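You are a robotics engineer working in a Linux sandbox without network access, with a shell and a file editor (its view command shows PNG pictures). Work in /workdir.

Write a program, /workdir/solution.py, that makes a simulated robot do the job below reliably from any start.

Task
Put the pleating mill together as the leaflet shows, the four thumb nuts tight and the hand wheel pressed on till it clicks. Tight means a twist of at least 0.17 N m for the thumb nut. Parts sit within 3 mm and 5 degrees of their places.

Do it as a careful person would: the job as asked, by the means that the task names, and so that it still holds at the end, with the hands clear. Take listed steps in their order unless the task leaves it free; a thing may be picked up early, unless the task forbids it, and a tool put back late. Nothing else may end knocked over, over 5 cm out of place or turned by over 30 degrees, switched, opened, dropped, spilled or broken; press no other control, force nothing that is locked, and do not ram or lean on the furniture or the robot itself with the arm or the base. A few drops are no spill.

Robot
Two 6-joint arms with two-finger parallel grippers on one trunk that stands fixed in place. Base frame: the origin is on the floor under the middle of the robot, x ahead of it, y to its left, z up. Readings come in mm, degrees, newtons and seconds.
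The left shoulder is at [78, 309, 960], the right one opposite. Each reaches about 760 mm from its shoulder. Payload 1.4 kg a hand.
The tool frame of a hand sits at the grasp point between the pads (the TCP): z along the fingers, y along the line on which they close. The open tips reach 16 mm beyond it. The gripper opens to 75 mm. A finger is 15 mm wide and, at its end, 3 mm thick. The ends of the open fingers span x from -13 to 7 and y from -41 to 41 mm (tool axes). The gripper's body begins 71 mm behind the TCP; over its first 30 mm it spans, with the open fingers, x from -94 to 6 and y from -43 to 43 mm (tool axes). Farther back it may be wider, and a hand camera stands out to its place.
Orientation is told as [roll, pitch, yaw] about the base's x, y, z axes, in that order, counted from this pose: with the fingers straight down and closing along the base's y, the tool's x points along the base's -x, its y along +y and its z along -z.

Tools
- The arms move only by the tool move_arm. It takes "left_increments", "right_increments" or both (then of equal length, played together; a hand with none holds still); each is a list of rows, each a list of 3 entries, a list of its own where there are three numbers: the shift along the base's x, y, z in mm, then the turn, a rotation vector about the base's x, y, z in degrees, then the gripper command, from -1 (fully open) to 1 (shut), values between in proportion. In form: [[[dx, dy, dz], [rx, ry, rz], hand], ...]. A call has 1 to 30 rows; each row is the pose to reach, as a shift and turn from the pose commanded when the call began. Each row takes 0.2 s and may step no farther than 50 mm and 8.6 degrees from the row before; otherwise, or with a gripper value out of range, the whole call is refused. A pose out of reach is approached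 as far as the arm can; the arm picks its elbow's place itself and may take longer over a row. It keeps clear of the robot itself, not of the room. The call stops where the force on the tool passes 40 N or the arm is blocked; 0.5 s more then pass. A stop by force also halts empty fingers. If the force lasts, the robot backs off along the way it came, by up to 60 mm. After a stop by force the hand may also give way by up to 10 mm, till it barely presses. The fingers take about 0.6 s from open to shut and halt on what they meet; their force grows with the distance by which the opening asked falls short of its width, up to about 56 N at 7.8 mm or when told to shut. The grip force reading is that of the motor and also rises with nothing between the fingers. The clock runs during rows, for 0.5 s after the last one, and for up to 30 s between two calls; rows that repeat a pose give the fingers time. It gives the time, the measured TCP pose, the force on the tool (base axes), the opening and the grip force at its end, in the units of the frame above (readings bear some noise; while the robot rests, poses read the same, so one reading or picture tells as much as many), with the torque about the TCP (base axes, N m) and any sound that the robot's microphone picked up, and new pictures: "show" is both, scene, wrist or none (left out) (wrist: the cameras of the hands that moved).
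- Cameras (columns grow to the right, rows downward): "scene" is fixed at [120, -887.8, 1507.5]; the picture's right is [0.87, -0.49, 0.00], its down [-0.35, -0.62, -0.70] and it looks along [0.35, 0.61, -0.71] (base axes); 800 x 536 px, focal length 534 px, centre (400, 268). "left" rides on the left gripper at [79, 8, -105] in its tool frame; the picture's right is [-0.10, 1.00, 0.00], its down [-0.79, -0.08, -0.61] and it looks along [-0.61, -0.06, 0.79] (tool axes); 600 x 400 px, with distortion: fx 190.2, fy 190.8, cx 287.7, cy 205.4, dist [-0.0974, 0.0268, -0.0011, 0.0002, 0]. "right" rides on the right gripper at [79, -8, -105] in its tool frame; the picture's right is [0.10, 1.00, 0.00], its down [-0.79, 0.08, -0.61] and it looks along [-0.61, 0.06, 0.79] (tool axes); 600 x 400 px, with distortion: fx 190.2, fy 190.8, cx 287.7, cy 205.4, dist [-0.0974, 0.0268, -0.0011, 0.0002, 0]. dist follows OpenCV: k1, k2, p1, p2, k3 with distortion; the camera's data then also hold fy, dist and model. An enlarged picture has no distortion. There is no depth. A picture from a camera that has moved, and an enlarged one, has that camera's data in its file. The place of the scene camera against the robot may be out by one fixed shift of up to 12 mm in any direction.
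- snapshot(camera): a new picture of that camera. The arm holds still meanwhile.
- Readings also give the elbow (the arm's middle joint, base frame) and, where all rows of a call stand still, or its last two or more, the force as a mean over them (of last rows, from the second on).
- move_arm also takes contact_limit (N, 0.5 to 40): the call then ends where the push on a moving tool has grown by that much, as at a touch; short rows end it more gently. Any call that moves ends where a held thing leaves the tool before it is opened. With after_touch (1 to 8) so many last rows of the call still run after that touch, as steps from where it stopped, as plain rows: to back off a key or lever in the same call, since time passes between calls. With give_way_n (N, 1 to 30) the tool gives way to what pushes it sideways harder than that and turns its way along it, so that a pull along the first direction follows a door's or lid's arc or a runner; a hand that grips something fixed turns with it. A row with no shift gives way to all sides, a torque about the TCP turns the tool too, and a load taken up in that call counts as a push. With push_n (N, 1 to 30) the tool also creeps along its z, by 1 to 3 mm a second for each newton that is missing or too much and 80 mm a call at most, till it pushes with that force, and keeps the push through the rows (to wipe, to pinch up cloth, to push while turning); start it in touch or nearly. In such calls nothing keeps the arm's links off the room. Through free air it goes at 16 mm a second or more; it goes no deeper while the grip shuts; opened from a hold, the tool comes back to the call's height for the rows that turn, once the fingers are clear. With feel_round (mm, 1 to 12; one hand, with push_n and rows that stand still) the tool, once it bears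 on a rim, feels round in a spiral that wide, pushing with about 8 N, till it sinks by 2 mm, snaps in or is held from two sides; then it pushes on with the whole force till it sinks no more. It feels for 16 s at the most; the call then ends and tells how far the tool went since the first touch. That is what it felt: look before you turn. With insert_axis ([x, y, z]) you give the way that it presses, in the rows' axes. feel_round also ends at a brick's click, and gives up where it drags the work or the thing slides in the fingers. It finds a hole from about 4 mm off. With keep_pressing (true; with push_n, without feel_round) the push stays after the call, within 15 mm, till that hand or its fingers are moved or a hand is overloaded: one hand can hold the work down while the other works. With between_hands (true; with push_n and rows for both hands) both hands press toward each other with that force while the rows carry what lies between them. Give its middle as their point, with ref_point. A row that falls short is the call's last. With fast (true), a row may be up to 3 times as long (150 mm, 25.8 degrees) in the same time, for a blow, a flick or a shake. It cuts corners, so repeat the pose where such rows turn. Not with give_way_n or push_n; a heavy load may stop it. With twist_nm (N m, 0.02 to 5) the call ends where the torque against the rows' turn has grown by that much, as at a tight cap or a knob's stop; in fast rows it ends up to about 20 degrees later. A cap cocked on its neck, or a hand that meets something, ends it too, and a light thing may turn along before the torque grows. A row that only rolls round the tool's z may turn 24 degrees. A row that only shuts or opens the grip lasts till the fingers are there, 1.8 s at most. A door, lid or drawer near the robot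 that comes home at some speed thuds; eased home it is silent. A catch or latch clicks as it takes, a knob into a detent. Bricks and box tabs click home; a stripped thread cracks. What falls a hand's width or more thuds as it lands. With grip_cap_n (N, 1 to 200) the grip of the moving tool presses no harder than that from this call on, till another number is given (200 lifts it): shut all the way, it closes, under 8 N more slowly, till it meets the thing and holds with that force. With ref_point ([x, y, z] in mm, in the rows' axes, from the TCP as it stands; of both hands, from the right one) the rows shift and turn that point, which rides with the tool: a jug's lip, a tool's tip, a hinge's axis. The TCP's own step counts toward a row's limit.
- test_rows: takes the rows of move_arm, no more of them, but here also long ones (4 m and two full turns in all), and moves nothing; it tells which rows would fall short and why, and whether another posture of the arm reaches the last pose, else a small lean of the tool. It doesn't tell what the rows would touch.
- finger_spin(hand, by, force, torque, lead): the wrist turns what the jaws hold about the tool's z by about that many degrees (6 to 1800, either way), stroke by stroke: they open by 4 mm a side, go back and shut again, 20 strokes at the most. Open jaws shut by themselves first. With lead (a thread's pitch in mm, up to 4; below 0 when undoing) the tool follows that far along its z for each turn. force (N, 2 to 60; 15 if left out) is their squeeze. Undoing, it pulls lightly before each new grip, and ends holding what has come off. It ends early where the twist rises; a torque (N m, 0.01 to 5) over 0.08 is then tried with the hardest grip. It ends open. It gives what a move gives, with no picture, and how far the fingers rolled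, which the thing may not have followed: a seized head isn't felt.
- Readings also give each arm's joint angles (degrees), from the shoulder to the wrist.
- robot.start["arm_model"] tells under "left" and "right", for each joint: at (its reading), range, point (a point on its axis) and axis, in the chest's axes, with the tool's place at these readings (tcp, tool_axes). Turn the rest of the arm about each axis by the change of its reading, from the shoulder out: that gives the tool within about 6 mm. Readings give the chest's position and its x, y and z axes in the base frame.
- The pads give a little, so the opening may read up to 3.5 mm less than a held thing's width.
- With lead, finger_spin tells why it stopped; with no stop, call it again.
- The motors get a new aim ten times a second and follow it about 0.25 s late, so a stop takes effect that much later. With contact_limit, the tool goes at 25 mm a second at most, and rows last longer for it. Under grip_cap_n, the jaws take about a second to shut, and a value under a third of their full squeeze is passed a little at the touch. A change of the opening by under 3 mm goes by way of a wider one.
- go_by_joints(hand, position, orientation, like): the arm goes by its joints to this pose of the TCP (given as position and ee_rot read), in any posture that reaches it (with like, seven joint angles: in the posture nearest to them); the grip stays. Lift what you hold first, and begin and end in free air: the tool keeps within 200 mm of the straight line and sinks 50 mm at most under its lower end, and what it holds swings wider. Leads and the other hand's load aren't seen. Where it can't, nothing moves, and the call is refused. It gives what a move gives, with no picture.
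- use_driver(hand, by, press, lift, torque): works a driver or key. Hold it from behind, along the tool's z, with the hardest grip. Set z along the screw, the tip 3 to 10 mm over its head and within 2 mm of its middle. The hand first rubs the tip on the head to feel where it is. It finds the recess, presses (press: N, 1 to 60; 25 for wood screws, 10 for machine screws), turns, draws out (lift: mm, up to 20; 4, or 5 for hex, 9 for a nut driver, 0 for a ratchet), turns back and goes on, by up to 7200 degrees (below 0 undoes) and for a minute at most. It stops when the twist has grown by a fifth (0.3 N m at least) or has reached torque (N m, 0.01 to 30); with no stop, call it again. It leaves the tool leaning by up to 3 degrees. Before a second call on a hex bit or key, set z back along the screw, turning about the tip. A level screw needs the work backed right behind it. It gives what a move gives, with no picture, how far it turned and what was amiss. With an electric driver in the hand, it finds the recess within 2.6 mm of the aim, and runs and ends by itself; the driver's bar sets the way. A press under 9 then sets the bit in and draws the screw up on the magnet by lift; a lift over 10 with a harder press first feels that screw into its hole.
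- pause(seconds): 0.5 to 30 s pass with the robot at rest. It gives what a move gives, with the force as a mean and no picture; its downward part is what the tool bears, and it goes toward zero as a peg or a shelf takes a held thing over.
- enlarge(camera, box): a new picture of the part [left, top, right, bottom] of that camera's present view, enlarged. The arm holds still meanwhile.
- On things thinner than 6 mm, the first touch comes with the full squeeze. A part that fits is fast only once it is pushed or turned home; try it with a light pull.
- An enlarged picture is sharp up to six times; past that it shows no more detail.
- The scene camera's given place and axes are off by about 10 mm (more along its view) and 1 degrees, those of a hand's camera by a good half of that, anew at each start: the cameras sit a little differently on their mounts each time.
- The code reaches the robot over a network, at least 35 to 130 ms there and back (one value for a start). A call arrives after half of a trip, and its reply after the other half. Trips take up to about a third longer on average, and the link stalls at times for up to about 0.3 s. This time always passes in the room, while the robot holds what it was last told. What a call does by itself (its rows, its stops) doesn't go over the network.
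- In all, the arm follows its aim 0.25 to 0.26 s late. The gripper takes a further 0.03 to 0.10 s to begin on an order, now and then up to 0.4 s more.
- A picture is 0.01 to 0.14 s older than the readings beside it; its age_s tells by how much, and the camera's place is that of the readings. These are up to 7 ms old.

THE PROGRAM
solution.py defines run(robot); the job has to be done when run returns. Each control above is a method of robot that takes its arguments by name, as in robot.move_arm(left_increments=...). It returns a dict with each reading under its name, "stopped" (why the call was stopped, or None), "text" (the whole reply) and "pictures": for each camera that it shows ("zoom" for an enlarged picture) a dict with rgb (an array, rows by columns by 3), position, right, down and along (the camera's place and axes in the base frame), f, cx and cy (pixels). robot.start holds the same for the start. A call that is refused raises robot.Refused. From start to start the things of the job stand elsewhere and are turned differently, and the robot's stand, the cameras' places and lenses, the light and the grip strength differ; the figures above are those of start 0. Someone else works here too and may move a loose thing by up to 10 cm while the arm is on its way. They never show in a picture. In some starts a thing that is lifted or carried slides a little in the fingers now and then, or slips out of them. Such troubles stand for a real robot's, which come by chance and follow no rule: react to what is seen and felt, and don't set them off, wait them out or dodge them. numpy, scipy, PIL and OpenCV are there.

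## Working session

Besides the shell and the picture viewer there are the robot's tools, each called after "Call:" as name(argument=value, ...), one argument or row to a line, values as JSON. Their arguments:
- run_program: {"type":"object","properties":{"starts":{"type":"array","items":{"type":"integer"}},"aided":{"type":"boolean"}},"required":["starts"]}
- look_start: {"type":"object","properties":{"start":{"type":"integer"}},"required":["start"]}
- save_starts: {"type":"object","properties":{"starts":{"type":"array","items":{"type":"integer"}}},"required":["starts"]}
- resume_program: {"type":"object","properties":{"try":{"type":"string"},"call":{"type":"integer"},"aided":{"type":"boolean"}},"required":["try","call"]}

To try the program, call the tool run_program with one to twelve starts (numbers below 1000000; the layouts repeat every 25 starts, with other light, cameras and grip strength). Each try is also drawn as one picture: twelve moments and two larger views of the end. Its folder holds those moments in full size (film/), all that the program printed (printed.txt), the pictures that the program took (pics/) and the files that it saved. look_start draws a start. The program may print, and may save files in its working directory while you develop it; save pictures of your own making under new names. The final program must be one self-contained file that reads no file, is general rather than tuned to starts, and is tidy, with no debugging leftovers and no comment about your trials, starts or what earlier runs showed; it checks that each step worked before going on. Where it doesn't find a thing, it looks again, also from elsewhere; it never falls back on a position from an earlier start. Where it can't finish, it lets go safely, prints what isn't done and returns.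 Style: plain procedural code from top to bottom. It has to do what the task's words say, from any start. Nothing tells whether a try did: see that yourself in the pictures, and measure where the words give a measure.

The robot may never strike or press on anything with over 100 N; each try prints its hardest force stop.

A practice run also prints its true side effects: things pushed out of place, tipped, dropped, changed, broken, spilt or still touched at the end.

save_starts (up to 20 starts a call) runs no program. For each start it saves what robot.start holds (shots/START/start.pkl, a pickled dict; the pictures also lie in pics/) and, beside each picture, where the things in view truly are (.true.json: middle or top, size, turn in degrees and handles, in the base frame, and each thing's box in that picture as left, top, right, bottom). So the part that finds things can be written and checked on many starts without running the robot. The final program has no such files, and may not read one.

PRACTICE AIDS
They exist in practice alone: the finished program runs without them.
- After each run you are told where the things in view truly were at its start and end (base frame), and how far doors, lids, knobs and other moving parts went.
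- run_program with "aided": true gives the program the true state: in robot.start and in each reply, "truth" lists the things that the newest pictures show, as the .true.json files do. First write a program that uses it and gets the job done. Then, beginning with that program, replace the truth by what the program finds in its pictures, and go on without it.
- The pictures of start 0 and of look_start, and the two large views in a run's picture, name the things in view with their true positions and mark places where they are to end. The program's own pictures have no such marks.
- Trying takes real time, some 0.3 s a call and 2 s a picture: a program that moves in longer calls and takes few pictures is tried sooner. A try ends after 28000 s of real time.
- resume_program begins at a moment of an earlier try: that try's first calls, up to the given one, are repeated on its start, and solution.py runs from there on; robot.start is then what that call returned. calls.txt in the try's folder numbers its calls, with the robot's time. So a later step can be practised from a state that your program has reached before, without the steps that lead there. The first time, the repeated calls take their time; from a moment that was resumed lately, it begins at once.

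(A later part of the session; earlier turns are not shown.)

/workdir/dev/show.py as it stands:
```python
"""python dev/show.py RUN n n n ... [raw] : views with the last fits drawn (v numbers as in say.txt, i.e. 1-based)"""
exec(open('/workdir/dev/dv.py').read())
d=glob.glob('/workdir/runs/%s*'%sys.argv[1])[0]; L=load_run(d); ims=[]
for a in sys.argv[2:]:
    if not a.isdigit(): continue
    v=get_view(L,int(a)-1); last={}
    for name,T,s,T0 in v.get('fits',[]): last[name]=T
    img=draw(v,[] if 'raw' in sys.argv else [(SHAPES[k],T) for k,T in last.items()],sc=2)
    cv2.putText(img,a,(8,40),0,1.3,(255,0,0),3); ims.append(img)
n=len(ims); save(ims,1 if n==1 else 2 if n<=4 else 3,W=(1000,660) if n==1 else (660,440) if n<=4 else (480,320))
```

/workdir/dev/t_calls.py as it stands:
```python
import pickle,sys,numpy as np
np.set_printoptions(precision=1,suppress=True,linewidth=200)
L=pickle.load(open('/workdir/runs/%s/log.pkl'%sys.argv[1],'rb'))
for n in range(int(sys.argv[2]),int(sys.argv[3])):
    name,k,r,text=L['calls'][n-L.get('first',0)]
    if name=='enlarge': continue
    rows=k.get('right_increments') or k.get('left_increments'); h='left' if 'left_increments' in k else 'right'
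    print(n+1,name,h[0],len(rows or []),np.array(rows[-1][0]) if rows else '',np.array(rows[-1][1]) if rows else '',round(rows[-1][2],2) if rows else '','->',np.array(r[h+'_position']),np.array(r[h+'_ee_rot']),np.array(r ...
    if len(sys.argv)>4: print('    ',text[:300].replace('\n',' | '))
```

```bash
cd /workdir && grep -v ' mill \|candidate\|confirm' runs/035_start225/say.txt | grep -n "" | sed -n '/MARK cheek/,/ASIDE/p' | cut -d: -f2- | head -40| cut -c1-210; grep 'confirm cheek' runs/035_start225/say.txt | cut -c1-140; echo; tac runs/035_start60/say.txt | sed '/MARK thumb/q' | tac | grep -v ' mill \|  down' | tail -n +71 | grep -v 'held \|line up' | cut -c1-200 | head -50
```

```text
 109 c76 v42 MARK cheek
 109 c76 v42 PLAN cheek right False 11.59 18.00 [23.68  0.   49.57] [(array([ 645.33, -277.23,  769.04]), 32, 23), (array([398.4 , -63.26, 769.57]), 32, 51)] [54. 30.]
 120 c79 v43 recheck cheek [-4.03 -0.25 -2.58  0.07  0.08 -0.6 ] 0.51 [0.58 0.99 0.88]
 123 c80 v43   down [-1.8  -0.23 -1.03] 1.82
 123 c81 v44 recheck cheek [-0.77 -0.3  -0.46  0.06  0.04 -0.17] 0.46 [0.51 0.95 0.89]
 126 c82 v44   down [1.54 0.56 1.62] 1.64
 128 c83 v44   down [0.41 0.71 0.78] 0.83
 130 c84 v44 at grasp [ 1.05 -1.32  0.53 -0.05  0.02 -0.11] [9.2, 0.7, -1.2]
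 130 c85 v44 shut 17.80 56.80
 132 c86 v44 lifted [-1.19 -0.39 26.01]
 132 c87 v45 held 4 [-2.54 -0.36  5.92  0.06  0.03  0.38] 0.63
 139 c89 v46 held 0 [ 0.   -0.01  0.04  0.02 -0.06 -0.2 ] 0.65
 141 c90 v46   down [-0.97 -0.98 -1.05] 1.46
 142 c91 v46 put [-0.57 -0.84  0.2  -0.03 -0.04 -0.05]
 144 c92 v46 opened [-0.19  0.4  -0.71]
 146 c93 v46 PLAN cheek right True 4.61 18.00 [15.71  0.   48.12] [(array([403.88, -69.92, 768.12]), 24, 60), (array([ 540.67, -138.73,  779.12]), 24, 67)] [38. 26.]
 148 c95 v47 recheck cheek [ 0.78 -0.53 -1.18  0.1   0.07  0.51] 0.62 [0.69 1.   0.9 ]
 150 c96 v47   down [0.84 1.74 2.27] 1.93
 150 c97 v48 recheck cheek [-0.16  0.17 -0.17  0.15  0.01 -0.07] 0.61 [0.66 1.   0.93]
 152 c98 v48   down [-0.72  0.13 -1.14] 0.73
 154 c99 v48 at grasp [-1.43  1.29 -0.87 -0.42  0.11 -0.01] [0.6, 0.5, 1.1]
 155 c100 v48 shut 17.70 55.60
 157 c101 v48 lifted [-1.13 -1.02 24.89]
 157 c102 v49 held 4 [-0.31 -0.35  0.38 -0.77  0.05 -0.25] 0.64
 157 c103 v49 !! move_arm stopped in row 10 (right hand): the held thing left the tool; the commanded pose is now the measured one thud
 160 c103 v49 STOPPED stopped in row 10 (right hand): the held thing left the tool; the commanded pose is now the measured one
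 160 c103 v49 ASIDE
 280 c161 v69 MARK cheek
  84 c55 v27 confirm cheek [638.9  -13.28 718.1 ] (0, 0, 1) 82.16 0.48 [0.5  1.   0.96]
  84 c56 v28 confirm cheek [ 665.34 -288.98  719.46] (0, 0, 1) 144.54 0.43 [0.46 1.   0.95]
 169 c110 v51 confirm cheek [ 468.72 -205.14  729.05] (0, 1, 0) 89.61 0.30 [0.13 0.72 1.  ]
 169 c111 v52 confirm cheek [ 468.65 -205.02  729.02] (0, 1, 0) 89.61 0.29 [0.13 0.7  1.  ]
 169 c112 v53 confirm cheek [ 576.97 -126.19  731.18] (0, 0, 1) -0.60 0.20 [0.16 1.   1.  ]
 169 c113 v54 confirm cheek [ 595.24 -117.55  729.15] (0, 1, 0) -0.26 0.40 [0.15 0.95 1.  ]

1615 c1043 v355 ON [-0.32  0.87  0.79 -3.54 -2.41  0.12]
1620 c1047 v357 lower -4.50 [0.6  0.93 0.37 0.25 0.03 0.2 ] [1.6, 0.7, 2.4]
1620 c1049 v359 ON [-0.32  1.34  0.83  0.21  0.18  0.19]
1627 c1054 v361 lower -4.50 [ 1.39 -1.04  0.91 -0.05 -0.47  0.04] [2.9, 1.9, 3.6]
1627 c1056 v363 ON [ 1.05 -1.11  1.3  -0.02 -0.3  -0.02]
1627 c1056 v363 ASIDE
1643 c1063 v365 put [ 0.26 -0.71  0.42  0.09 -0.07 -0.14]
1644 c1064 v365 opened [-0.01 -0.26 -0.03]
1647 c1065 v365 PLAN thumb nut right True 3.92 23.20 [ 0.  0. 21.] [(array([ 446.02, -367.68,  741.  ]), 0, 31), (array([ 481.61, -123.09,  846.4 ]), 0, 42)] [43.2 31.2]
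1650 c1068 v366 recheck thumb nut [-0.04 -2.2   0.47 -0.   -0.    0.  ] 0.58 [0.58 1.   1.  ]
1653 c1070 v367 recheck thumb nut [ 0.72 -0.67 -0.41  0.   -0.02 -0.  ] 0.31 [0.31 1.   1.  ]
1654 c1071 v367 at grasp [-0.4  -0.41  0.15  0.09  0.06 -0.14] [-1.1, 1.0, 1.5]
1655 c1072 v367 shut 22.30 59.00
1657 c1073 v367 lifted [-0.22  0.25 27.72]
1679 c1086 v372 lower -4.50 [-0.05  0.99  0.88  0.54 -0.07  0.06] [0.7, 1.5, 2.7]
1679 c1088 v374 ON [-0.26  1.45  1.21  0.45 -0.1   0.02]
1693 c1096 v376 lower -4.50 [ 0.03  0.97  1.15  0.29  0.03 -0.04] [-0.4, 0.9, 2.8]
1693 c1098 v378 ON [-0.69  1.82  1.31  3.99  2.05  0.  ]
1698 c1102 v380 lower -4.50 [-0.    1.22  0.29  0.3   0.32  0.24] [1.2, 2.3, 3.5]
1698 c1104 v382 ON [-0.39  1.68  0.31  0.24  0.3   0.27]
1716 c1114 v384 lower -4.50 [-0.4   1.54  0.83  0.28  0.03  0.18] [1.9, 2.3, -1.0]
1716 c1116 v386 ON [-0.44  1.63  0.6   0.19  0.01  0.16]
1735 c1126 v388 lower -4.50 [-0.13  1.43  1.77  0.33  0.27  0.12] [9.2, 5.3, -5.6]
1735 c1128 v390 ON [-0.53  1.62  0.86  0.21  0.28  0.08]
1753 c1138 v392 lower -4.50 [-0.27  1.02  1.03  0.7  -0.12  0.13] [6.1, 5.7, -8.3]
1753 c1140 v394 ON [-0.41  1.62  0.96  0.55 -0.18  0.3 ]
1772 c1150 v396 lower -4.50 [0.35 1.57 1.53 0.36 0.54 0.12] [10.3, 8.8, -9.8]
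1772 c1152 v398 ON [-0.65  1.58  1.26  0.36  0.71  0.09]
1790 c1162 v400 lower -4.50 [-0.49  1.09  1.84  0.15 -0.15 -0.03] [10.6, 8.1, -17.4]
1790 c1164 v402 ON [-0.27  1.27  1.36  0.09 -0.29  0.05]
1794 c1165 v402 STOPPED out of reach
1795 c1166 v402 STOPPED out of reach
1795 c1166 v402 stroke 112.00
1800 c1171 v404 SITS thumb nut [ 0.14  0.14  8.24 -0.1   0.09  0.  ] 0.35 75
1800 c1171 v404 ready [  1.03  12.85 -12.11   0.77   1.08   0.02]
1810 c1175 v404 turned 8.24 222.76 [-0.07, 0.07, 0.06] 0.10 12.20
1816 c1180 v406 SITS thumb nut [ 0.22  0.52  7.21 -0.28  0.13  0.  ] 0.36 70
1816 c1180 v406 ready [ -2.4  -21.92 -10.21  -1.2   -3.8    0.52]
1827 c1184 v406 turned 7.21 223.01 [-0.06, 0.12, 0.07] 2.00 12.20
1832 c1186 v406 ready [ 4.28  8.5  -8.42  3.39 -3.62  1.3 ]
1838 c1189 v406 turned 6.43 222.74 [-0.26, 0.34, 0.03] 1.70 11.90
1844 c1191 v406 ready [ 4.12 13.39 -6.79  4.67 -3.67  1.18]
1850 c1194 v406 turned 5.66 222.83 [-0.36, 0.28, 0.05] 2.40 12.70
1855 c1196 v406 ready [ 3.67 13.62 -1.52  5.93 -3.65  0.55]
1861 c1199 v406 turned 4.89 223.31 [-0.44, 0.51, -0.03] 2.80 11.90
1862 c1201 v406 !! move_arm stopped in row 18 (right hand): the force on the tool passed its limit at 40 N (the readings are from after the stop); the commanded pose is now the measured one None
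1867 c1201 v406 STOPPED stopped in row 18 (right hand): the force on the tool passed its limit at 40 N (the readings are from after the stop); the commanded pose is now the measured one
1868 c1204 v408 SITS thumb nut [ 0.09  0.09  8.51 -0.03  0.09 -0.  ] 0.30 74
1868 c1204 v408 ready [ 6.76  9.28 -7.58  7.56 -3.59  1.35]
1875 c1207 v408 turned 8.51 223.16 [-0.14, 0.06, -0.02] 1.50 12.10
```

View /workdir/runs/035_start225/film.png

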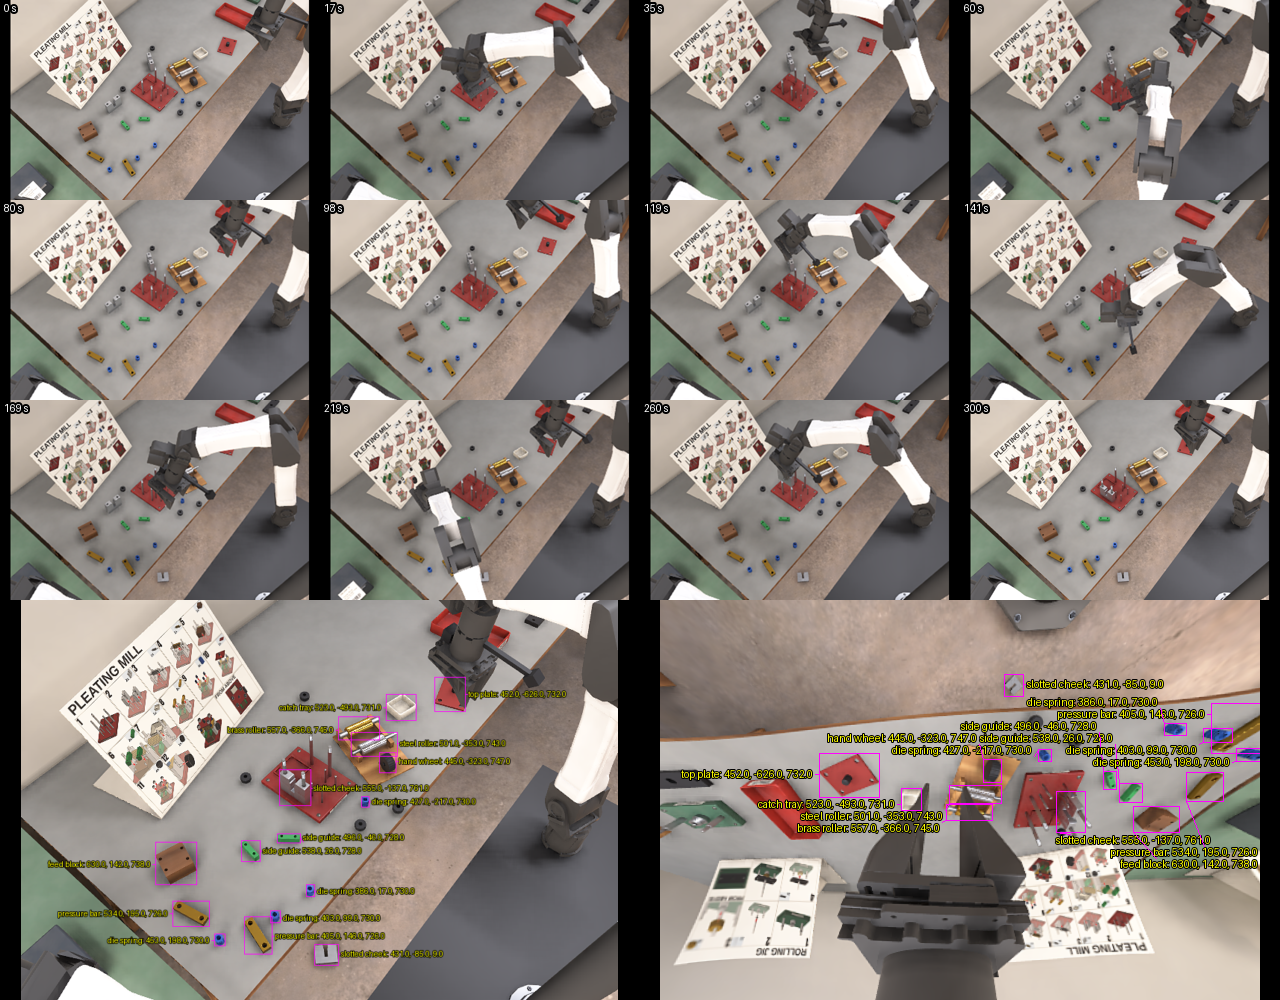

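```bash
cd /workdir && python dev/t_calls.py 035_start225 99 107 v 2>&1 | cut -c1-420; ls runs/035_start225/film; cat runs/035_start225/printed.txt | head; python dev/show.py 035_start225 47 49 50
```

```text
100 move_arm r 1 [0 0 0] [0 0 0] 0.81 -> [407.3 -76.6 766.3] [ -1.  -23.5 -47.3] [-0.3  0.   0.5] 17.7 None
     t: 155.1 | left_position: [330.9, 402.3, 964.7] | left_ee_rot: [0.6, -7.1, 14.0] | left_force: [0.5, 1.0, -0.9] | left_mean force: [0.71, 0.04, -0.03] | left_wrist_torque: [0.05, -0.03, 0.0] | left_grip_width: 75.0 | left_grasp_force: 0.1 | left_joint angles: [-19.9, 6.8, 0.0, 100.1, 66.0, 89.8, -5.9] | left_elbow: [
101 move_arm r 7 [ 4.1  1.8 36.2] [ 0.4 -1.1 -0. ] 0.81 -> [406.1 -77.7 791.1] [ -1.4 -23.6 -47.1] [ 1.   0.8 -2.9] 17.7 None
     t: 157.1 | left_position: [330.9, 402.3, 964.7] | left_ee_rot: [0.5, -7.1, 14.0] | left_force: [0.8, 0.1, 0.0] | left_wrist_torque: [-0.01, 0.0, -0.02] | left_grip_width: 75.0 | left_grasp_force: 0.0 | left_joint angles: [-19.9, 6.8, 0.0, 100.1, 66.0, 89.8, -5.9] | left_elbow: [108.5, 318.2, 1222.9] | right_position:
103 move_arm r 19 [135.9 -62.8  95.3] [ 3.   0.4 44.4] 0.81 -> [428.  -80.1 859.4] [ -0.9 -21.9 -41.1] [0.8 0.4 0. ] 7.6 stopped in row 10 (right hand): the held thing left the tool; the commanded pose is now the measured one
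     t: 159.9 | left_position: [331.0, 402.4, 964.6] | left_ee_rot: [0.6, -7.1, 14.0] | left_force: [-0.4, -0.2, 0.1] | left_wrist_torque: [-0.01, 0.0, -0.02] | left_grip_width: 75.0 | left_grasp_force: 0.1 | left_joint angles: [-19.9, 6.8, 0.0, 100.1, 66.0, 89.8, -5.9] | left_elbow: [108.5, 318.2, 1222.9] | right_positio
104 pause r 0    -> [427.8 -79.9 859.2] [ -0.9 -21.8 -41. ] [-0.8 -0.6  0. ] 7.6 None
     t: 161.5 | left_position: [331.0, 402.4, 964.6] | left_ee_rot: [0.6, -7.1, 14.0] | left_force: [-0.4, 0.1, 0.8] | left_mean force: [-0.09, -0.03, 0.25] | left_wrist_torque: [0.01, 0.02, 0.03] | left_grip_width: 75.0 | left_grasp_force: 0.0 | left_joint angles: [-19.9, 6.8, 0.0, 100.1, 66.0, 89.8, -5.9] | left_elbow: 
105 move_arm r 3 [0. 0. 0.] [ 0. -0.  0.] 0.15 -> [428.5 -79.6 858.6] [ -0.7 -21.9 -41.2] [1.4 1.9 0. ] 31.7 None
     t: 162.9 | left_position: [331.0, 402.4, 964.6] | left_ee_rot: [0.6, -7.1, 14.0] | left_force: [0.1, 0.6, 0.6] | left_mean force: [-0.05, -0.18, 0.04] | left_wrist_torque: [0.02, 0.01, 0.01] | left_grip_width: 75.0 | left_grasp_force: 0.1 | left_joint angles: [-19.9, 6.8, 0.0, 100.1, 66.0, 89.8, -5.9] | left_elbow: [
106 move_arm r 9 [-0.2  0.  42.4] [ 0.2 -0.2  0.1] 0.15 -> [428.2 -79.5 898.5] [ -0.8 -21.8 -41.3] [ 1.5 -0.6 -2. ] 31.7 None
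     t: 165.2 | left_position: [331.0, 402.4, 964.6] | left_ee_rot: [0.5, -7.1, 14.0] | left_force: [-0.2, 0.3, -0.6] | left_wrist_torque: [0.05, 0.0, -0.01] | left_grip_width: 75.0 | left_grasp_force: 0.1 | left_joint angles: [-19.9, 6.8, 0.0, 100.1, 66.0, 89.8, -5.9] | left_elbow: [108.5, 318.2, 1222.9] | right_position
107 move_arm r 9 [-51.5 -22.   30.3] [11.3 10.7 38.8] -1.0 -> [ 377.  -100.1  931.3] [ 5.8 -8.  -4.2] [2.3 0.8 0. ] 74.7 None
     t: 167.7 | left_position: [331.0, 402.4, 964.7] | left_ee_rot: [0.5, -7.1, 14.0] | left_force: [0.0, 0.5, -1.0] | left_wrist_torque: [0.01, -0.04, -0.01] | left_grip_width: 75.0 | left_grasp_force: 0.1 | left_joint angles: [-19.9, 6.8, 0.0, 100.1, 66.0, 89.8, -5.9] | left_elbow: [108.5, 318.2, 1222.9] | right_positio
00_0s.png
01_17s.png
02_35s.png
03_60s.png
04_80s.png
05_98s.png
06_119s.png
07_141s.png
08_169s.png
09_219s.png
10_260s.png
11_300s.png
Not done: cheek, steel roller, brass roller, feed block, side guide, side guide, tray, pressure bar, pressure bar, spring, spring, spring, spring, top plate, thumb nut, thumb nut, thumb nut, thumb nut, hand wheel
wall 478 cpu 94 views 69
```

View /workdir/pics/m.png

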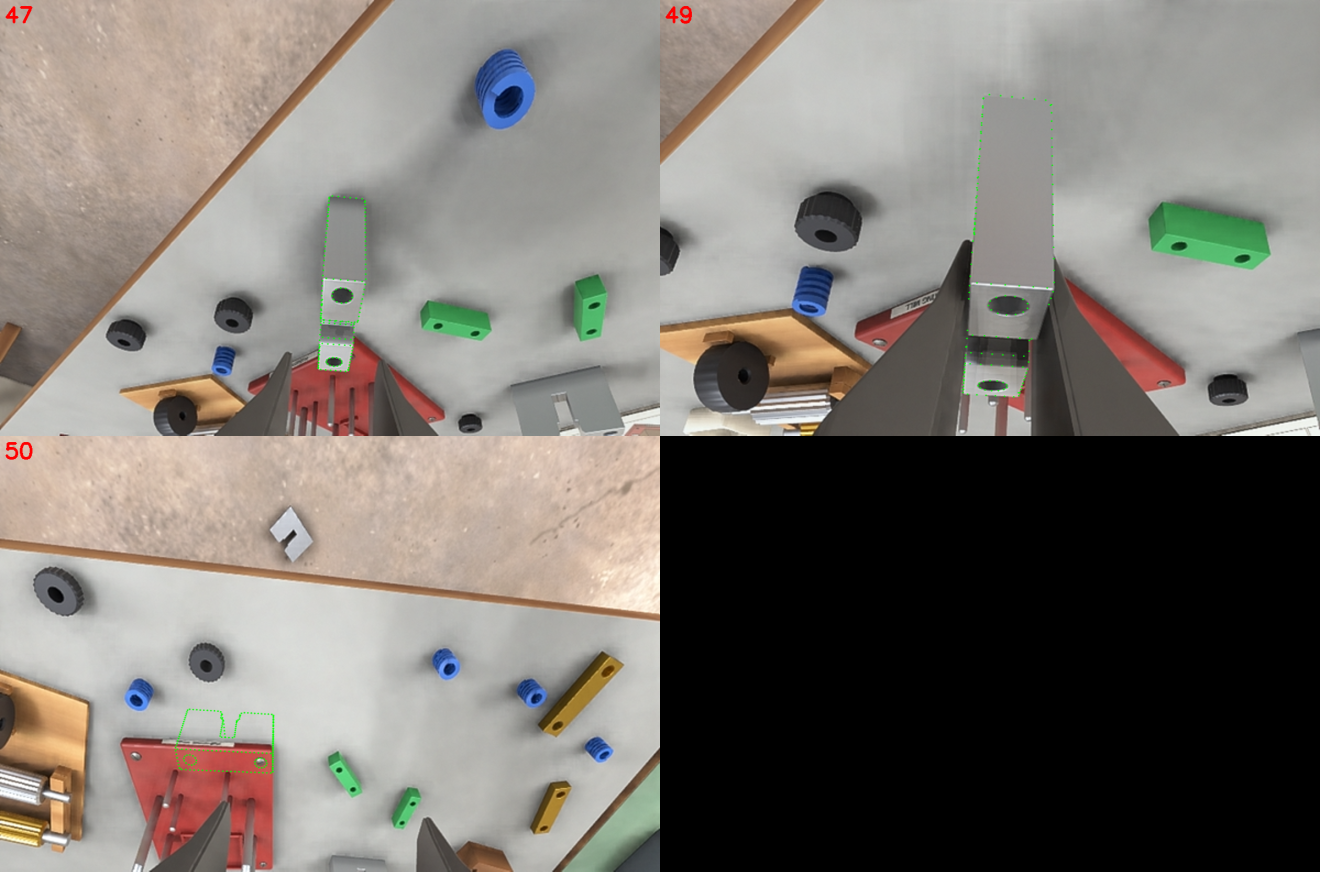

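```bash
cd /workdir && python dev/show.py 035_start57 120 123 124 125 128 135; grep 'confirm tray' runs/035_start57/say.txt | cut -c1-140
```

```text
 102 c61 v29 confirm tray [ 378.47 -362.47  718.95] (0, 0, 1) -0.95 0.50 [0.5 1.  1. ]
 468 c299 v124 confirm tray [ 378.59 -362.14  741.07] (0, 0, -1) -16.38 0.64 [0.64 1.   1.  ]
 710 c413 v152 confirm tray [ 518.47 -422.05  740.25] (0, 0, -1) -116.13 0.58 [0.58 1.   1.  ]
 736 c421 v156 confirm tray [ 518.52 -423.75  740.2 ] (0, 0, -1) 46.51 0.58 [0.58 1.   1.  ]
```

View /workdir/pics/m.png

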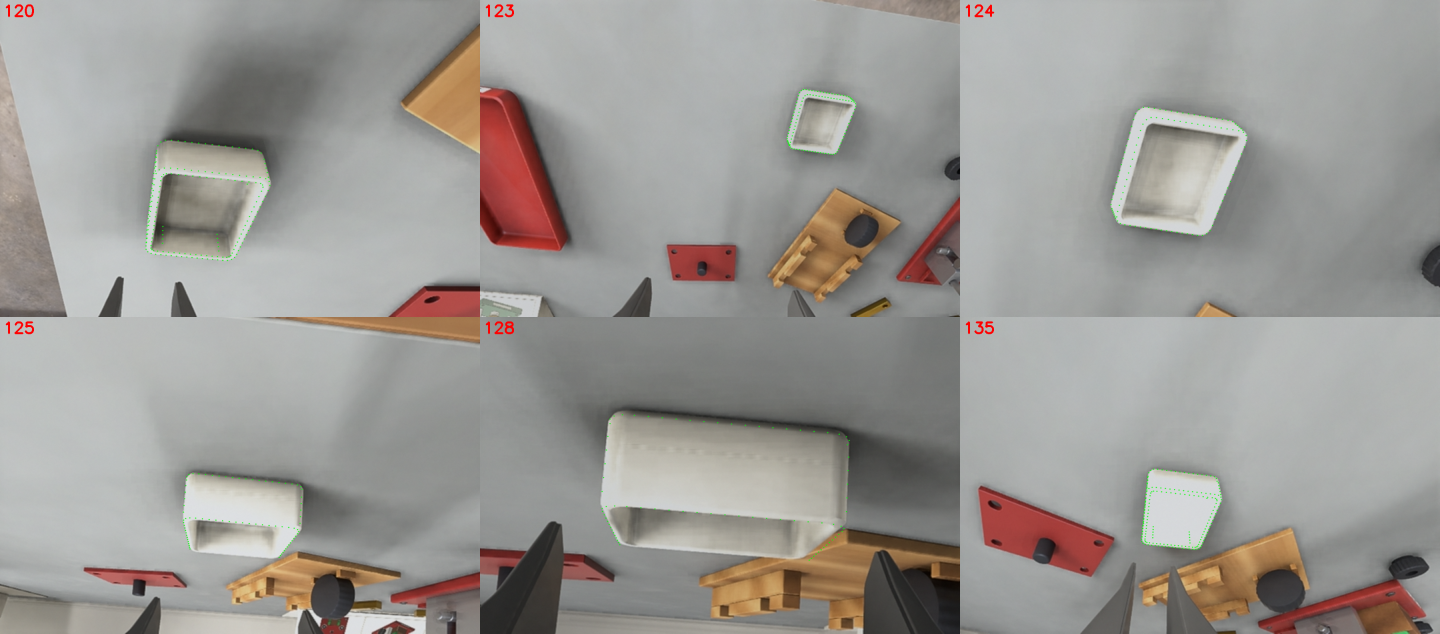

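```bash
cd /workdir && python dev/show.py 035_start225 51 54; cp pics/m.png pics/m2.png; python dev/show.py 035_start60 321 326 330 342 362 373 381 397 401; tac runs/035_start60/say.txt | sed '/MARK thumb/q' | tac | awk '$1>1655 && $1<1800' | grep -v ' mill ' | cut -c1-130 | head -64
```

```text
1657 c1073 v367 lifted [-0.22  0.25 27.72]
1657 c1074 v368 held 4 [ 2.94 -0.13 -2.58 -0.12 -3.53 -0.  ] 0.43
1668 c1079 v370 held 0 [-0.11 -0.    0.08  0.    0.1  -0.  ] 0.35
1670 c1080 v370   down [ 0.39 -0.07  0.37] 0.58
1670 c1082 v372 held 0 [ 0.08  0.   -0.05  0.   -0.07 -0.  ] 0.29
1670 c1082 v372 held 4 [-0.22  0.02  0.56  0.04 -0.77 -0.  ] 0.30
1670 c1082 v372 held 10 [-0.26  0.03  0.66  0.04 -0.9  -0.  ] 0.30
1670 c1082 v372 line up [-0.64  1.46  0.56 -0.48 -0.36  0.03] 1.58
1673 c1083 v372   down [0.94 0.58 1.34] 1.13
1675 c1084 v372   down [-0.22 -1.1  -1.25] 1.05
1678 c1085 v372   down [ 0.31 -0.72 -0.14] 0.81
1679 c1086 v372 lower -4.50 [-0.05  0.99  0.88  0.54 -0.07  0.06] [0.7, 1.5, 2.7]
1679 c1088 v374 held 0 [ 0.25 -0.    0.04 -0.   -0.13  0.  ] 0.22
1679 c1088 v374 held 4 [-0.36 -0.08  1.04 -0.03 -0.53  0.  ] 0.23
1679 c1088 v374 held 10 [-0.54 -0.02  1.49 -0.05 -1.24  0.  ] 0.23
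1679 c1088 v374 ON [-0.26  1.45  1.21  0.45 -0.1   0.02]
1682 c1089 v374   down [-0.    0.58  0.29] 0.70
1682 c1091 v376 held 0 [ 0.08 -0.08  0.23 -0.04  0.09  0.  ] 0.26
1682 c1091 v376 held 4 [-0.25 -0.11  0.73 -0.14 -0.08  0.01] 0.27
1682 c1091 v376 held 10 [ 0.05 -0.11  0.75 -0.09 -1.77  0.01] 0.26
1682 c1091 v376 line up [0.25 1.   0.27 0.33 0.18 0.07] 1.03
1685 c1092 v376   down [-0.45 -0.04  1.92] 0.42
1688 c1093 v376   down [-0.87 -0.53 -1.74] 1.13
1690 c1094 v376   down [ 1.12  0.64 -0.56] 1.47
1692 c1095 v376   down [ 0.5  -0.25 -1.03] 0.65
1693 c1096 v376 lower -4.50 [ 0.03  0.97  1.15  0.29  0.03 -0.04] [-0.4, 0.9, 2.8]
1693 c1098 v378 held 0 [ 0.01 -0.02  0.08 -0.01  0.13  0.  ] 0.25
1693 c1098 v378 held 4 [-1.19 -0.1  -0.28 -0.12  4.16  0.01] 0.31
1693 c1098 v378 ON [-0.69  1.82  1.31  3.99  2.05  0.  ]
1696 c1099 v378   down [-0.41  0.99  1.15] 1.02
1696 c1101 v380 held 0 [-0.06  0.04  0.07  0.02  0.19  0.  ] 0.34
1696 c1101 v380 line up [ 0.07  0.61  0.63 -0.05  0.11  0.25] 0.64
1698 c1102 v380 lower -4.50 [-0.    1.22  0.29  0.3   0.32  0.24] [1.2, 2.3, 3.5]
1698 c1104 v382 held 0 [ 0.01 -0.04 -0.2  -0.01 -0.09 -0.  ] 0.29
1698 c1104 v382 held 4 [ 1.08 -0.15 -0.81 -0.12 -2.04  0.  ] 0.34
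1698 c1104 v382 held 10 [ 1.06 -0.09  0.58 -0.01 -5.71 -0.  ] 0.31
1698 c1104 v382 ON [-0.39  1.68  0.31  0.24  0.3   0.27]
1701 c1105 v382   down [ 0.29  1.4  -4.19] 1.61
1701 c1107 v384 held 0 [ 0.21 -0.04  0.21 -0.01 -0.11 -0.  ] 0.33
1701 c1107 v384 line up [ 0.19  1.76 -4.56  0.35  0.32  0.38] 1.92
1704 c1108 v384   down [ 0.1   1.63 -3.92] 1.77
1706 c1109 v384   down [-0.62  0.84 -4.22] 1.23
1708 c1110 v384   down [-0.1   0.74 -3.68] 0.82
1711 c1111 v384   down [-0.11  0.74 -3.79] 0.82
1713 c1112 v384   down [-0.22  0.64 -3.72] 0.81
1715 c1113 v384   down [-0.3   1.14 -3.5 ] 1.31
1716 c1114 v384 lower -4.50 [-0.4   1.54  0.83  0.28  0.03  0.18] [1.9, 2.3, -1.0]
1716 c1116 v386 held 0 [ 0.25 -0.04  0.08 -0.02 -0.23 -0.  ] 0.26
1716 c1116 v386 held 4 [ 1.3   0.17  0.56  0.15 -5.7   0.  ] 0.25
1716 c1116 v386 held 10 [ 1.2   0.04  0.81  0.07 -6.57  0.  ] 0.27
1716 c1116 v386 ON [-0.44  1.63  0.6   0.19  0.01  0.16]
1720 c1117 v386   down [-1.34  0.07 -3.61] 1.50
1720 c1119 v388 held 0 [ 0.11 -0.    0.    0.01 -0.16 -0.  ] 0.28
1720 c1119 v388 held 4 [ 1.72 -0.04 -0.46 -0.01 -5.22 -0.  ] 0.24
1720 c1119 v388 held 10 [ 1.08  0.07  0.47  0.09 -6.   -0.  ] 0.24
1720 c1119 v388 line up [-0.89  0.81 -4.38 -0.16  0.06 -0.16] 1.31
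1722 c1120 v388   down [-0.89  0.56 -4.01] 1.13
1725 c1121 v388   down [-0.81  0.46 -3.65] 1.07
1727 c1122 v388   down [-0.72  0.56 -3.58] 0.99
1729 c1123 v388   down [-0.61  0.47 -3.43] 0.89
1731 c1124 v388   down [-0.63  0.47 -3.37] 0.97
1734 c1125 v388   down [-0.63  0.28 -3.57] 0.96
1735 c1126 v388 lower -4.50 [-0.13  1.43  1.77  0.33  0.27  0.12] [9.2, 5.3, -5.6]
1735 c1128 v390 held 0 [ 0.01 -0.03  0.01 -0.01 -0.15 -0.  ] 0.28
```

View /workdir/pics/m.png

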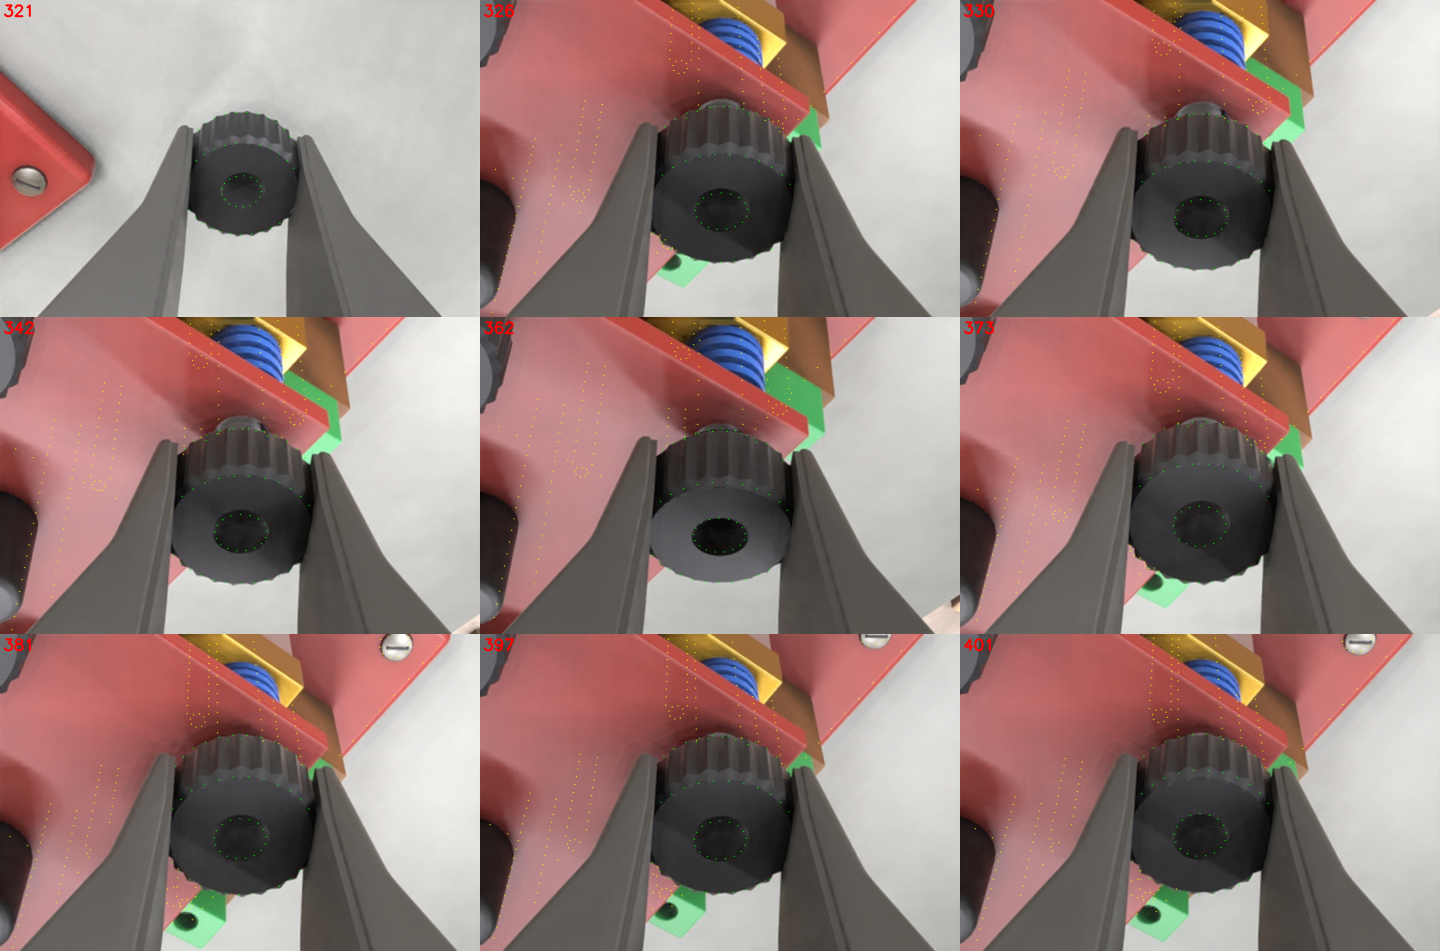

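View /workdir/pics/m2.png

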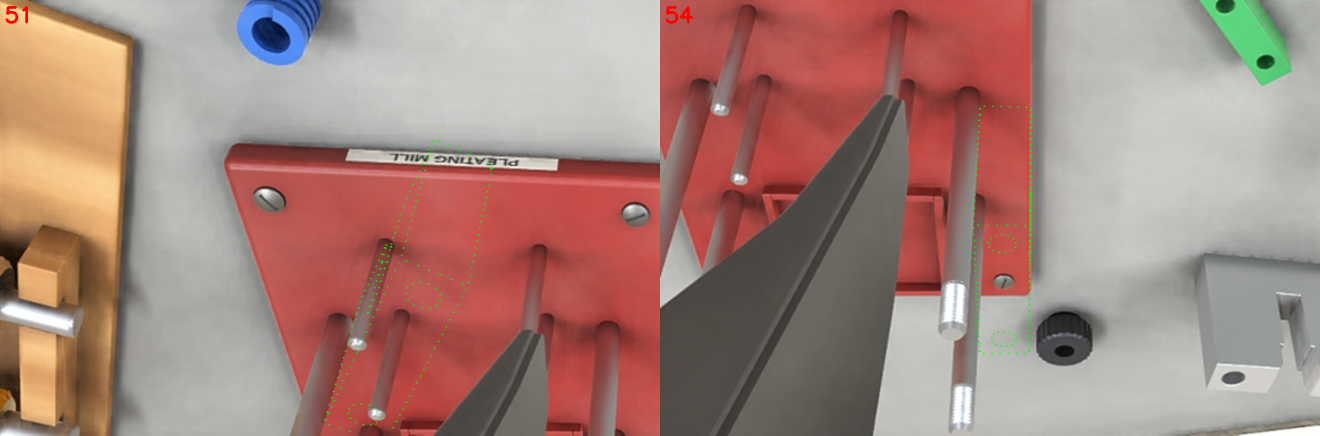

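```bash
cd /workdir && for f in runs/03[015]*/say.txt; do grep -h ' ON \| stroke \|SITS thumb' $f | awk -v r=${f:5:12} '{ if ($4=="ON") {gsub(/[\[\]]/," "); s=s sprintf(" (%.1f %.1f %.1f)",$5,$6,$7)} else if ($4=="stroke" && s!="") {h=$5; n=0; p=1} else if (p && $4=="SITS") {gsub(/[\[\]]/," "); z=z" "$9; n++; if (n==2) {print r, substr(s,1,110), "half",h, "z",z; s="";z="";p=0}} }'; done; grep -h -A14 'MARK CHECK' runs/035*/say.txt | grep 'turned\|CHECKED' | awk '{print $4,$5,$6}' | tr '\n' ';'
```

```text
030_start52/  (0.3 -0.6 0.0) half 90.00 z  6.49 5.32
030_start52/  (1.2 -1.5 1.3) (0.8 -0.4 0.6) half 110.00 z  5.7 5.
030_start52/  (0.0 0.0 -0.3) half 104.00 z  5.15 4.71
030_start52/  (0.5 -0.8 0.7) half 98.00 z  6.18 5.06
030_start59/  (-0.1 -1.1 0.5) half 66.00 z  6.15 5.24
030_start59/  (0.1 -0.0 -0.8) half 88.00 z  5.56 4.99
030_start59/  (-0.6 -0.2 -0.2) half 92.00 z  5.86 5.37
030_start59/  (-1.2 0.1 -2.5) half 112.00 z  4.59 3.7
031_start54/  (-0.1 -0.1 0.3) half 72.00 z  5.96 5.21
031_start54/  (0.2 -1.8 0.6) (0.1 -1.6 0.7) (2.1 0.3 1.6) (-0.8 0.7 1.6) (2.1 1.2 1.6) (-0.1 -1.6 0.6) (3.0 0.6 1.5) (-0.5  half 58.00 z  5.76 5.33
031_start54/  (-0.0 -0.1 -0.2) half 102.00 z  4.85 4.21
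031_start54/  (-0.3 -0.3 -0.3) half 86.00 z  4.57 3.93
031_start55/  (-0.0 -0.8 0.1) half 72.00 z  5.52 5.3
031_start55/  (0.1 0.2 -0.4) half 106.00 z  5.31 4.02
031_start55/  (-0.1 -0.1 -0.1) half 110.00 z  5.42 4.5
031_start55/  (4.1 -1.9 1.5) (-0.4 0.3 1.8) (1.0 -0.7 0.3) half 110.00 z  4.48 3.61
035_start236  (-0.1 -0.6 0.0) half 60.00 z  6.09 5.57
035_start236  (-0.1 0.4 -0.1) half 62.00 z  5.8 5.38
035_start236  (-0.2 0.2 -0.5) half 76.00 z  5.51 4.75
035_start236  (-0.3 0.9 -0.1) half 104.00 z  5.79 5.16
035_start51/  (1.1 0.8 -0.7) (1.0 1.3 -0.9) (1.3 1.0 -0.9) (1.3 1.9 -1.2) (3.6 3.1 0.3) (1.4 1.4 -1.1) (1.0 1.3 -0.9) (-1.3 half 90.00 z  4.96 4.24
035_start51/  (0.5 -0.4 0.1) half 112.00 z  5.52 4.42
035_start51/  (0.1 1.2 -1.5) half 114.00 z  5.16 4.23
035_start51/  (0.3 -1.1 0.6) (-0.0 0.2 -0.8) half 112.00 z  6.1 5.32
035_start53/  (-0.2 -1.8 0.7) (-0.2 -1.7 0.6) (-0.3 -1.8 0.5) (-0.2 -1.6 0.4) (-0.3 -1.3 0.3) (-0.3 -1.2 0.3) half 66.00 z  5.79 5.34
035_start53/  (0.1 1.3 -0.9) (0.1 1.5 -0.6) (-0.0 1.3 -0.8) (0.0 1.1 -0.7) half 88.00 z  5.7 5.16
035_start53/  (-1.1 0.4 -1.0) half 100.00 z  5.61 4.95
035_start53/  (-0.4 0.5 -1.1) half 114.00 z  5.23 4.54
035_start56/  (-0.1 -1.2 0.6) half 68.00 z  5.58 5.16
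035_start56/  (0.0 -0.1 0.3) half 88.00 z  5.82 5.22
035_start56/  (-0.6 1.0 -1.1) half 102.00 z  5.65 5.91
035_start56/  (2.1 0.9 0.2) (-0.9 1.3 -0.7) (1.3 0.0 -0.1) (-0.9 1.4 -1.0) (-1.1 1.4 -1.2) (1.1 -1.4 -0.3) (2.1 -0.6 -0.3)  half 114.00 z  5.15 4.55
035_start58/  (-0.3 -0.7 0.3) half 60.00 z  6. 5.36
035_start58/  (-0.2 -0.5 0.4) half 80.00 z  5.67 5.2
035_start58/  (-0.5 0.1 -0.3) half 84.00 z  5.82 4.49
035_start58/  (-1.0 1.2 -0.6) (-1.1 1.3 -0.7) (1.4 -0.9 0.1) (-1.2 1.1 -0.8) (1.4 -0.3 0.0) (0.5 -1.0 -0.1) half 48.00 z  6.65 6.38
035_start60/  (0.4 0.2 -0.2) half 66.00 z  5.55 5.6
035_start60/  (0.1 -0.3 0.3) half 88.00 z  7.44 7.29
035_start60/  (0.1 0.2 -0.1) half 94.00 z  5.86 4.92
035_start60/  (-0.8 2.1 -0.1) (-0.1 0.5 2.0) (0.1 0.4 2.2) (-0.1 -0.6 1.8) (0.2 0.5 2.2) (0.4 0.3 2.1) (0.4 -0.1 2.4) (-0.3 half 112.00 z  8.24 7.21
turned 0.33 9.93;turned 0.24 9.83;turned 0.40 4.68;turned -0.70 4.01;turned -0.76 2.01;turned -0.42 2.51;turned 0.11 0.49;turned -0.14 1.63;turned -0.22 7.72;turned -0.43 7.16;turned 0.33 5.31;turned 0.03 4.86;turned 1.13 1.83;turned 1.18 0.10;turned -0.23 2.40;turned 0.17 0.54;turned 0.06 40.76;turned 0.19 0.07;
```

```bash
cd /workdir && cat src/e_parts.py | sed -n 1,110p; sed -n 1,50p src/f_calibration.py
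```

```text
# ---------------------------------------------------------------- the parts and the hand
# The mill's frame lies on the base plate amid the four posts: x toward the tray, y to the left, z up.
# A part's frame lies in the middle of its underside (a roller's or the wheel's on its axis), turned as in the mill.

TABLE = 720.0
BASE_TOP = TABLE + 11.0
POST_TOP = 102.0
POSTS = [(26, 43), (26, -43), (-26, 43), (-26, -43)]


def base_shape():
    shape = new_shape()
    for z in (-2, -9):
        add_loop(shape, rectangle(-82, 82, -62, 62, z), 2.0, gap=6)
    add_solid(shape, np.vstack([box_corners([a - 84, b - 64, c - 11], [84 - a, 64 - b, -c]) for a, b, c in 1.4 - 1.4 * np.eye(3)]))
    for x, y in POSTS:
        add_circle(shape, [73 * np.sign(x), 53 * np.sign(y), 0.5], 3.95)
        add_rod(shape, [x, y, 0], POST_TOP - 1.3, 4.0, ends=(), gap=4)
        add_circle(shape, [x, y, POST_TOP], 2.9)
        pin = [-44 + 14 * np.sign(x), 23 * np.sign(y)]
        add_rod(shape, pin + [0], 44.5, 2.5, ends=(), gap=4)
        add_circle(shape, pin + [45.7], 1.7)
    return shape


def block_shape(low, high, gap=3.0):
    shape = new_shape()
    add_box(shape, low, high, gap)
    return shape


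def drilled_shape(size, holes, radius):
    shape = block_shape([-size[0] / 2, -size[1] / 2, 0], [size[0] / 2, size[1] / 2, size[2]])
    for x, y in holes:
        for z in (0, size[2]):
            add_circle(shape, [x, y, z], radius)
    return shape


def cheek_shape():
    shape = new_shape()
    half = [(5.4, 18.7), (5.4, 45.5), (7.4, 45.5), (7.4, 55.5), (9.4, 58), (35, 58), (35, 0)]
    profile = np.array(half + [(-x, z) for x, z in half[::-1]])
    for y in (-9, 9):
        add_loop(shape, np.c_[profile[:, 0], np.full(len(profile), y), profile[:, 1]])
    for x, z in profile:
        add_line(shape, [x, -9, z], [x, 9, z])
    add_solid(shape, box_corners([-35, -9, 0], [35, 9, 18.7]))
    for side in (-1, 1):
        add_solid(shape, box_corners([5.4 * side, -9, 0], [35 * side, 9, 45.5]))
        add_solid(shape, [[side * x, y, z] for x, z in half[3:] + [(7.4, 0)] for y in (-9, 9)])
        for z in (0, 58):
            add_circle(shape, [26 * side, 0, z], 4.5)
    return shape


def roller_shape(journals):
    shape = new_shape()
    add_rod(shape, [0, -31.6, 0], 63.2, 12.8, axis=1, ends=())
    for y in (-33, 33):
        add_circle(shape, [0, y, 0], 10.5, axis=1)
    for start, end, radius in journals:
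        add_rod(shape, [0, start, 0], end - start, radius, axis=1, ends=(1,), gap=2)
    return shape


def rounded(a, b, radius, z):
    corners = [(a - radius, b - radius), (radius - a, b - radius), (radius - a, radius - b), (a - radius, radius - b)]
    return np.array([[x + radius * np.cos(t), y + radius * np.sin(t), z]
                     for k, (x, y) in enumerate(corners) for t in (k + np.linspace(0, 1, 4)) * np.pi / 2])


def tray_shape():
    shape = new_shape()
    top, bottom = rounded(25, 27.5, 4.5, 21.3), rounded(24.7, 27.2, 4.5, 0.7)
    for loop in (top, bottom, rounded(22.3, 24.8, 2.5, 21.3)):
        add_loop(shape, loop)
    add_solid(shape, np.vstack([bottom - [0, 0, 0.7], bottom + [0, 0, 1.8]]))
    for wall in (4 * np.arange(4)[:, None] + np.arange(1, 7)) % 16:
        add_solid(shape, np.vstack([top[wall], bottom[wall]]))
    for x, y in grid([-20.4, 20.4], [-22.9, 22.9]):
        add_line(shape, [x, y, 3], [x, y, 19], 4.5)
    return shape


def plate_shape():
    shape = drilled_shape((74, 108, 4.2), POSTS, 4.75)
    add_rod(shape, [0, 0, 4.2], 19.8, 7.6, gap=2)
    return shape


def spring_shape():
    shape = new_shape()
    add_rod(shape, [0, 0, 0], 20, 7.6, gap=1.5)
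    for z in (0, 20):
        add_circle(shape, [0, 0, z], 4.35, gap=1.5)
    return shape


def nut_shape():
    shape = new_shape()
    add_rod(shape, [0, 0, 5], 11, 11.7, gap=1.5)
    add_rod(shape, [0, 0, 0], 5, 7.7, ends=(0,), gap=1.5)
    for z in (0, 16):
        add_circle(shape, [0, 0, z], 4.0, gap=1.5)
    return shape


def wheel_shape():
    shape = new_shape()
# ---------------------------------------------------------------- pictures

def camera_mount(hand, errors=None):
    """The camera's pose in the tool's frame."""
    return nudged(np.eye(4), (arms[hand]['errors'] if errors is None else errors)[10:16]) @ arms[hand]['mount']


def refresh(view):
    """Places a view by the present calibration."""
    tool = true_pose(view['by'], view['joints'])
    view.update(tool=tool, T=tool @ camera_mount(view['by']), hand=finger_things(tool, view['opening']) + [(GRIPPER_BODY, tool)])
    return view


def enlarged(hand, box):
    reply = job['robot'].enlarge(camera=hand, box=[int(round(edge)) for edge in box])
    job['last'] = reply  # dev
    picture, arm = reply['pictures']['zoom'], arms[hand]
    view = make_view(picture['rgb'], None, picture['f'], picture['cx'], picture['cy'])
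    drift = distance(picture_pose(picture) @ inv(arm['mount']), chain(hand, arm['read'])[0])[0]
    view.update(by=hand, joints=arm['read'], opening=opening_of(hand), drift=drift)
    return refresh(view)


def steady_view(hand, box):
    view = enlarged(hand, box)
    if view['drift'] > 2.5:
        say('drift', view['drift'])  # dev
        wait(0.8)
        view = enlarged(hand, box)
    return view


def look(hand, points, margin=6):
    """An enlarged picture from the hand's camera that shows these points."""
    lens = arms[hand]['lens']
    c = apply(inv(tool_pose(hand) @ camera_mount(hand)), points)
    xy = np.clip(c[:, :2] / np.maximum(c[:, 2:], 5), -1.5, 1.5)
    r2 = np.sum(xy ** 2, 1, keepdims=True)
    pixels = xy * (1 + lens['dist'][0] * r2 + lens['dist'][1] * r2 ** 2) * lens['f'] + [lens['cx'], lens['cy']]
    size = np.array(lens['rgb'].shape[1::-1], float)
    half = size / 2 * np.clip(np.max((np.ptp(pixels, axis=0) + 2 * margin) / size), 1 / 6, 0.62)
    middle = np.clip((pixels.min(0) + pixels.max(0)) / 2, half, size - half)
    return steady_view(hand, np.r_[middle - half, middle + half])


def look_wide(hand):
    """The part of the camera's view that lies before the finger tips."""
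    lens = arms[hand]['lens']
    return steady_view(hand, np.array([-0.79, -1, 0.79, 0.05]) * lens['f'] + [lens['cx'], lens['cy']] * 2)
```

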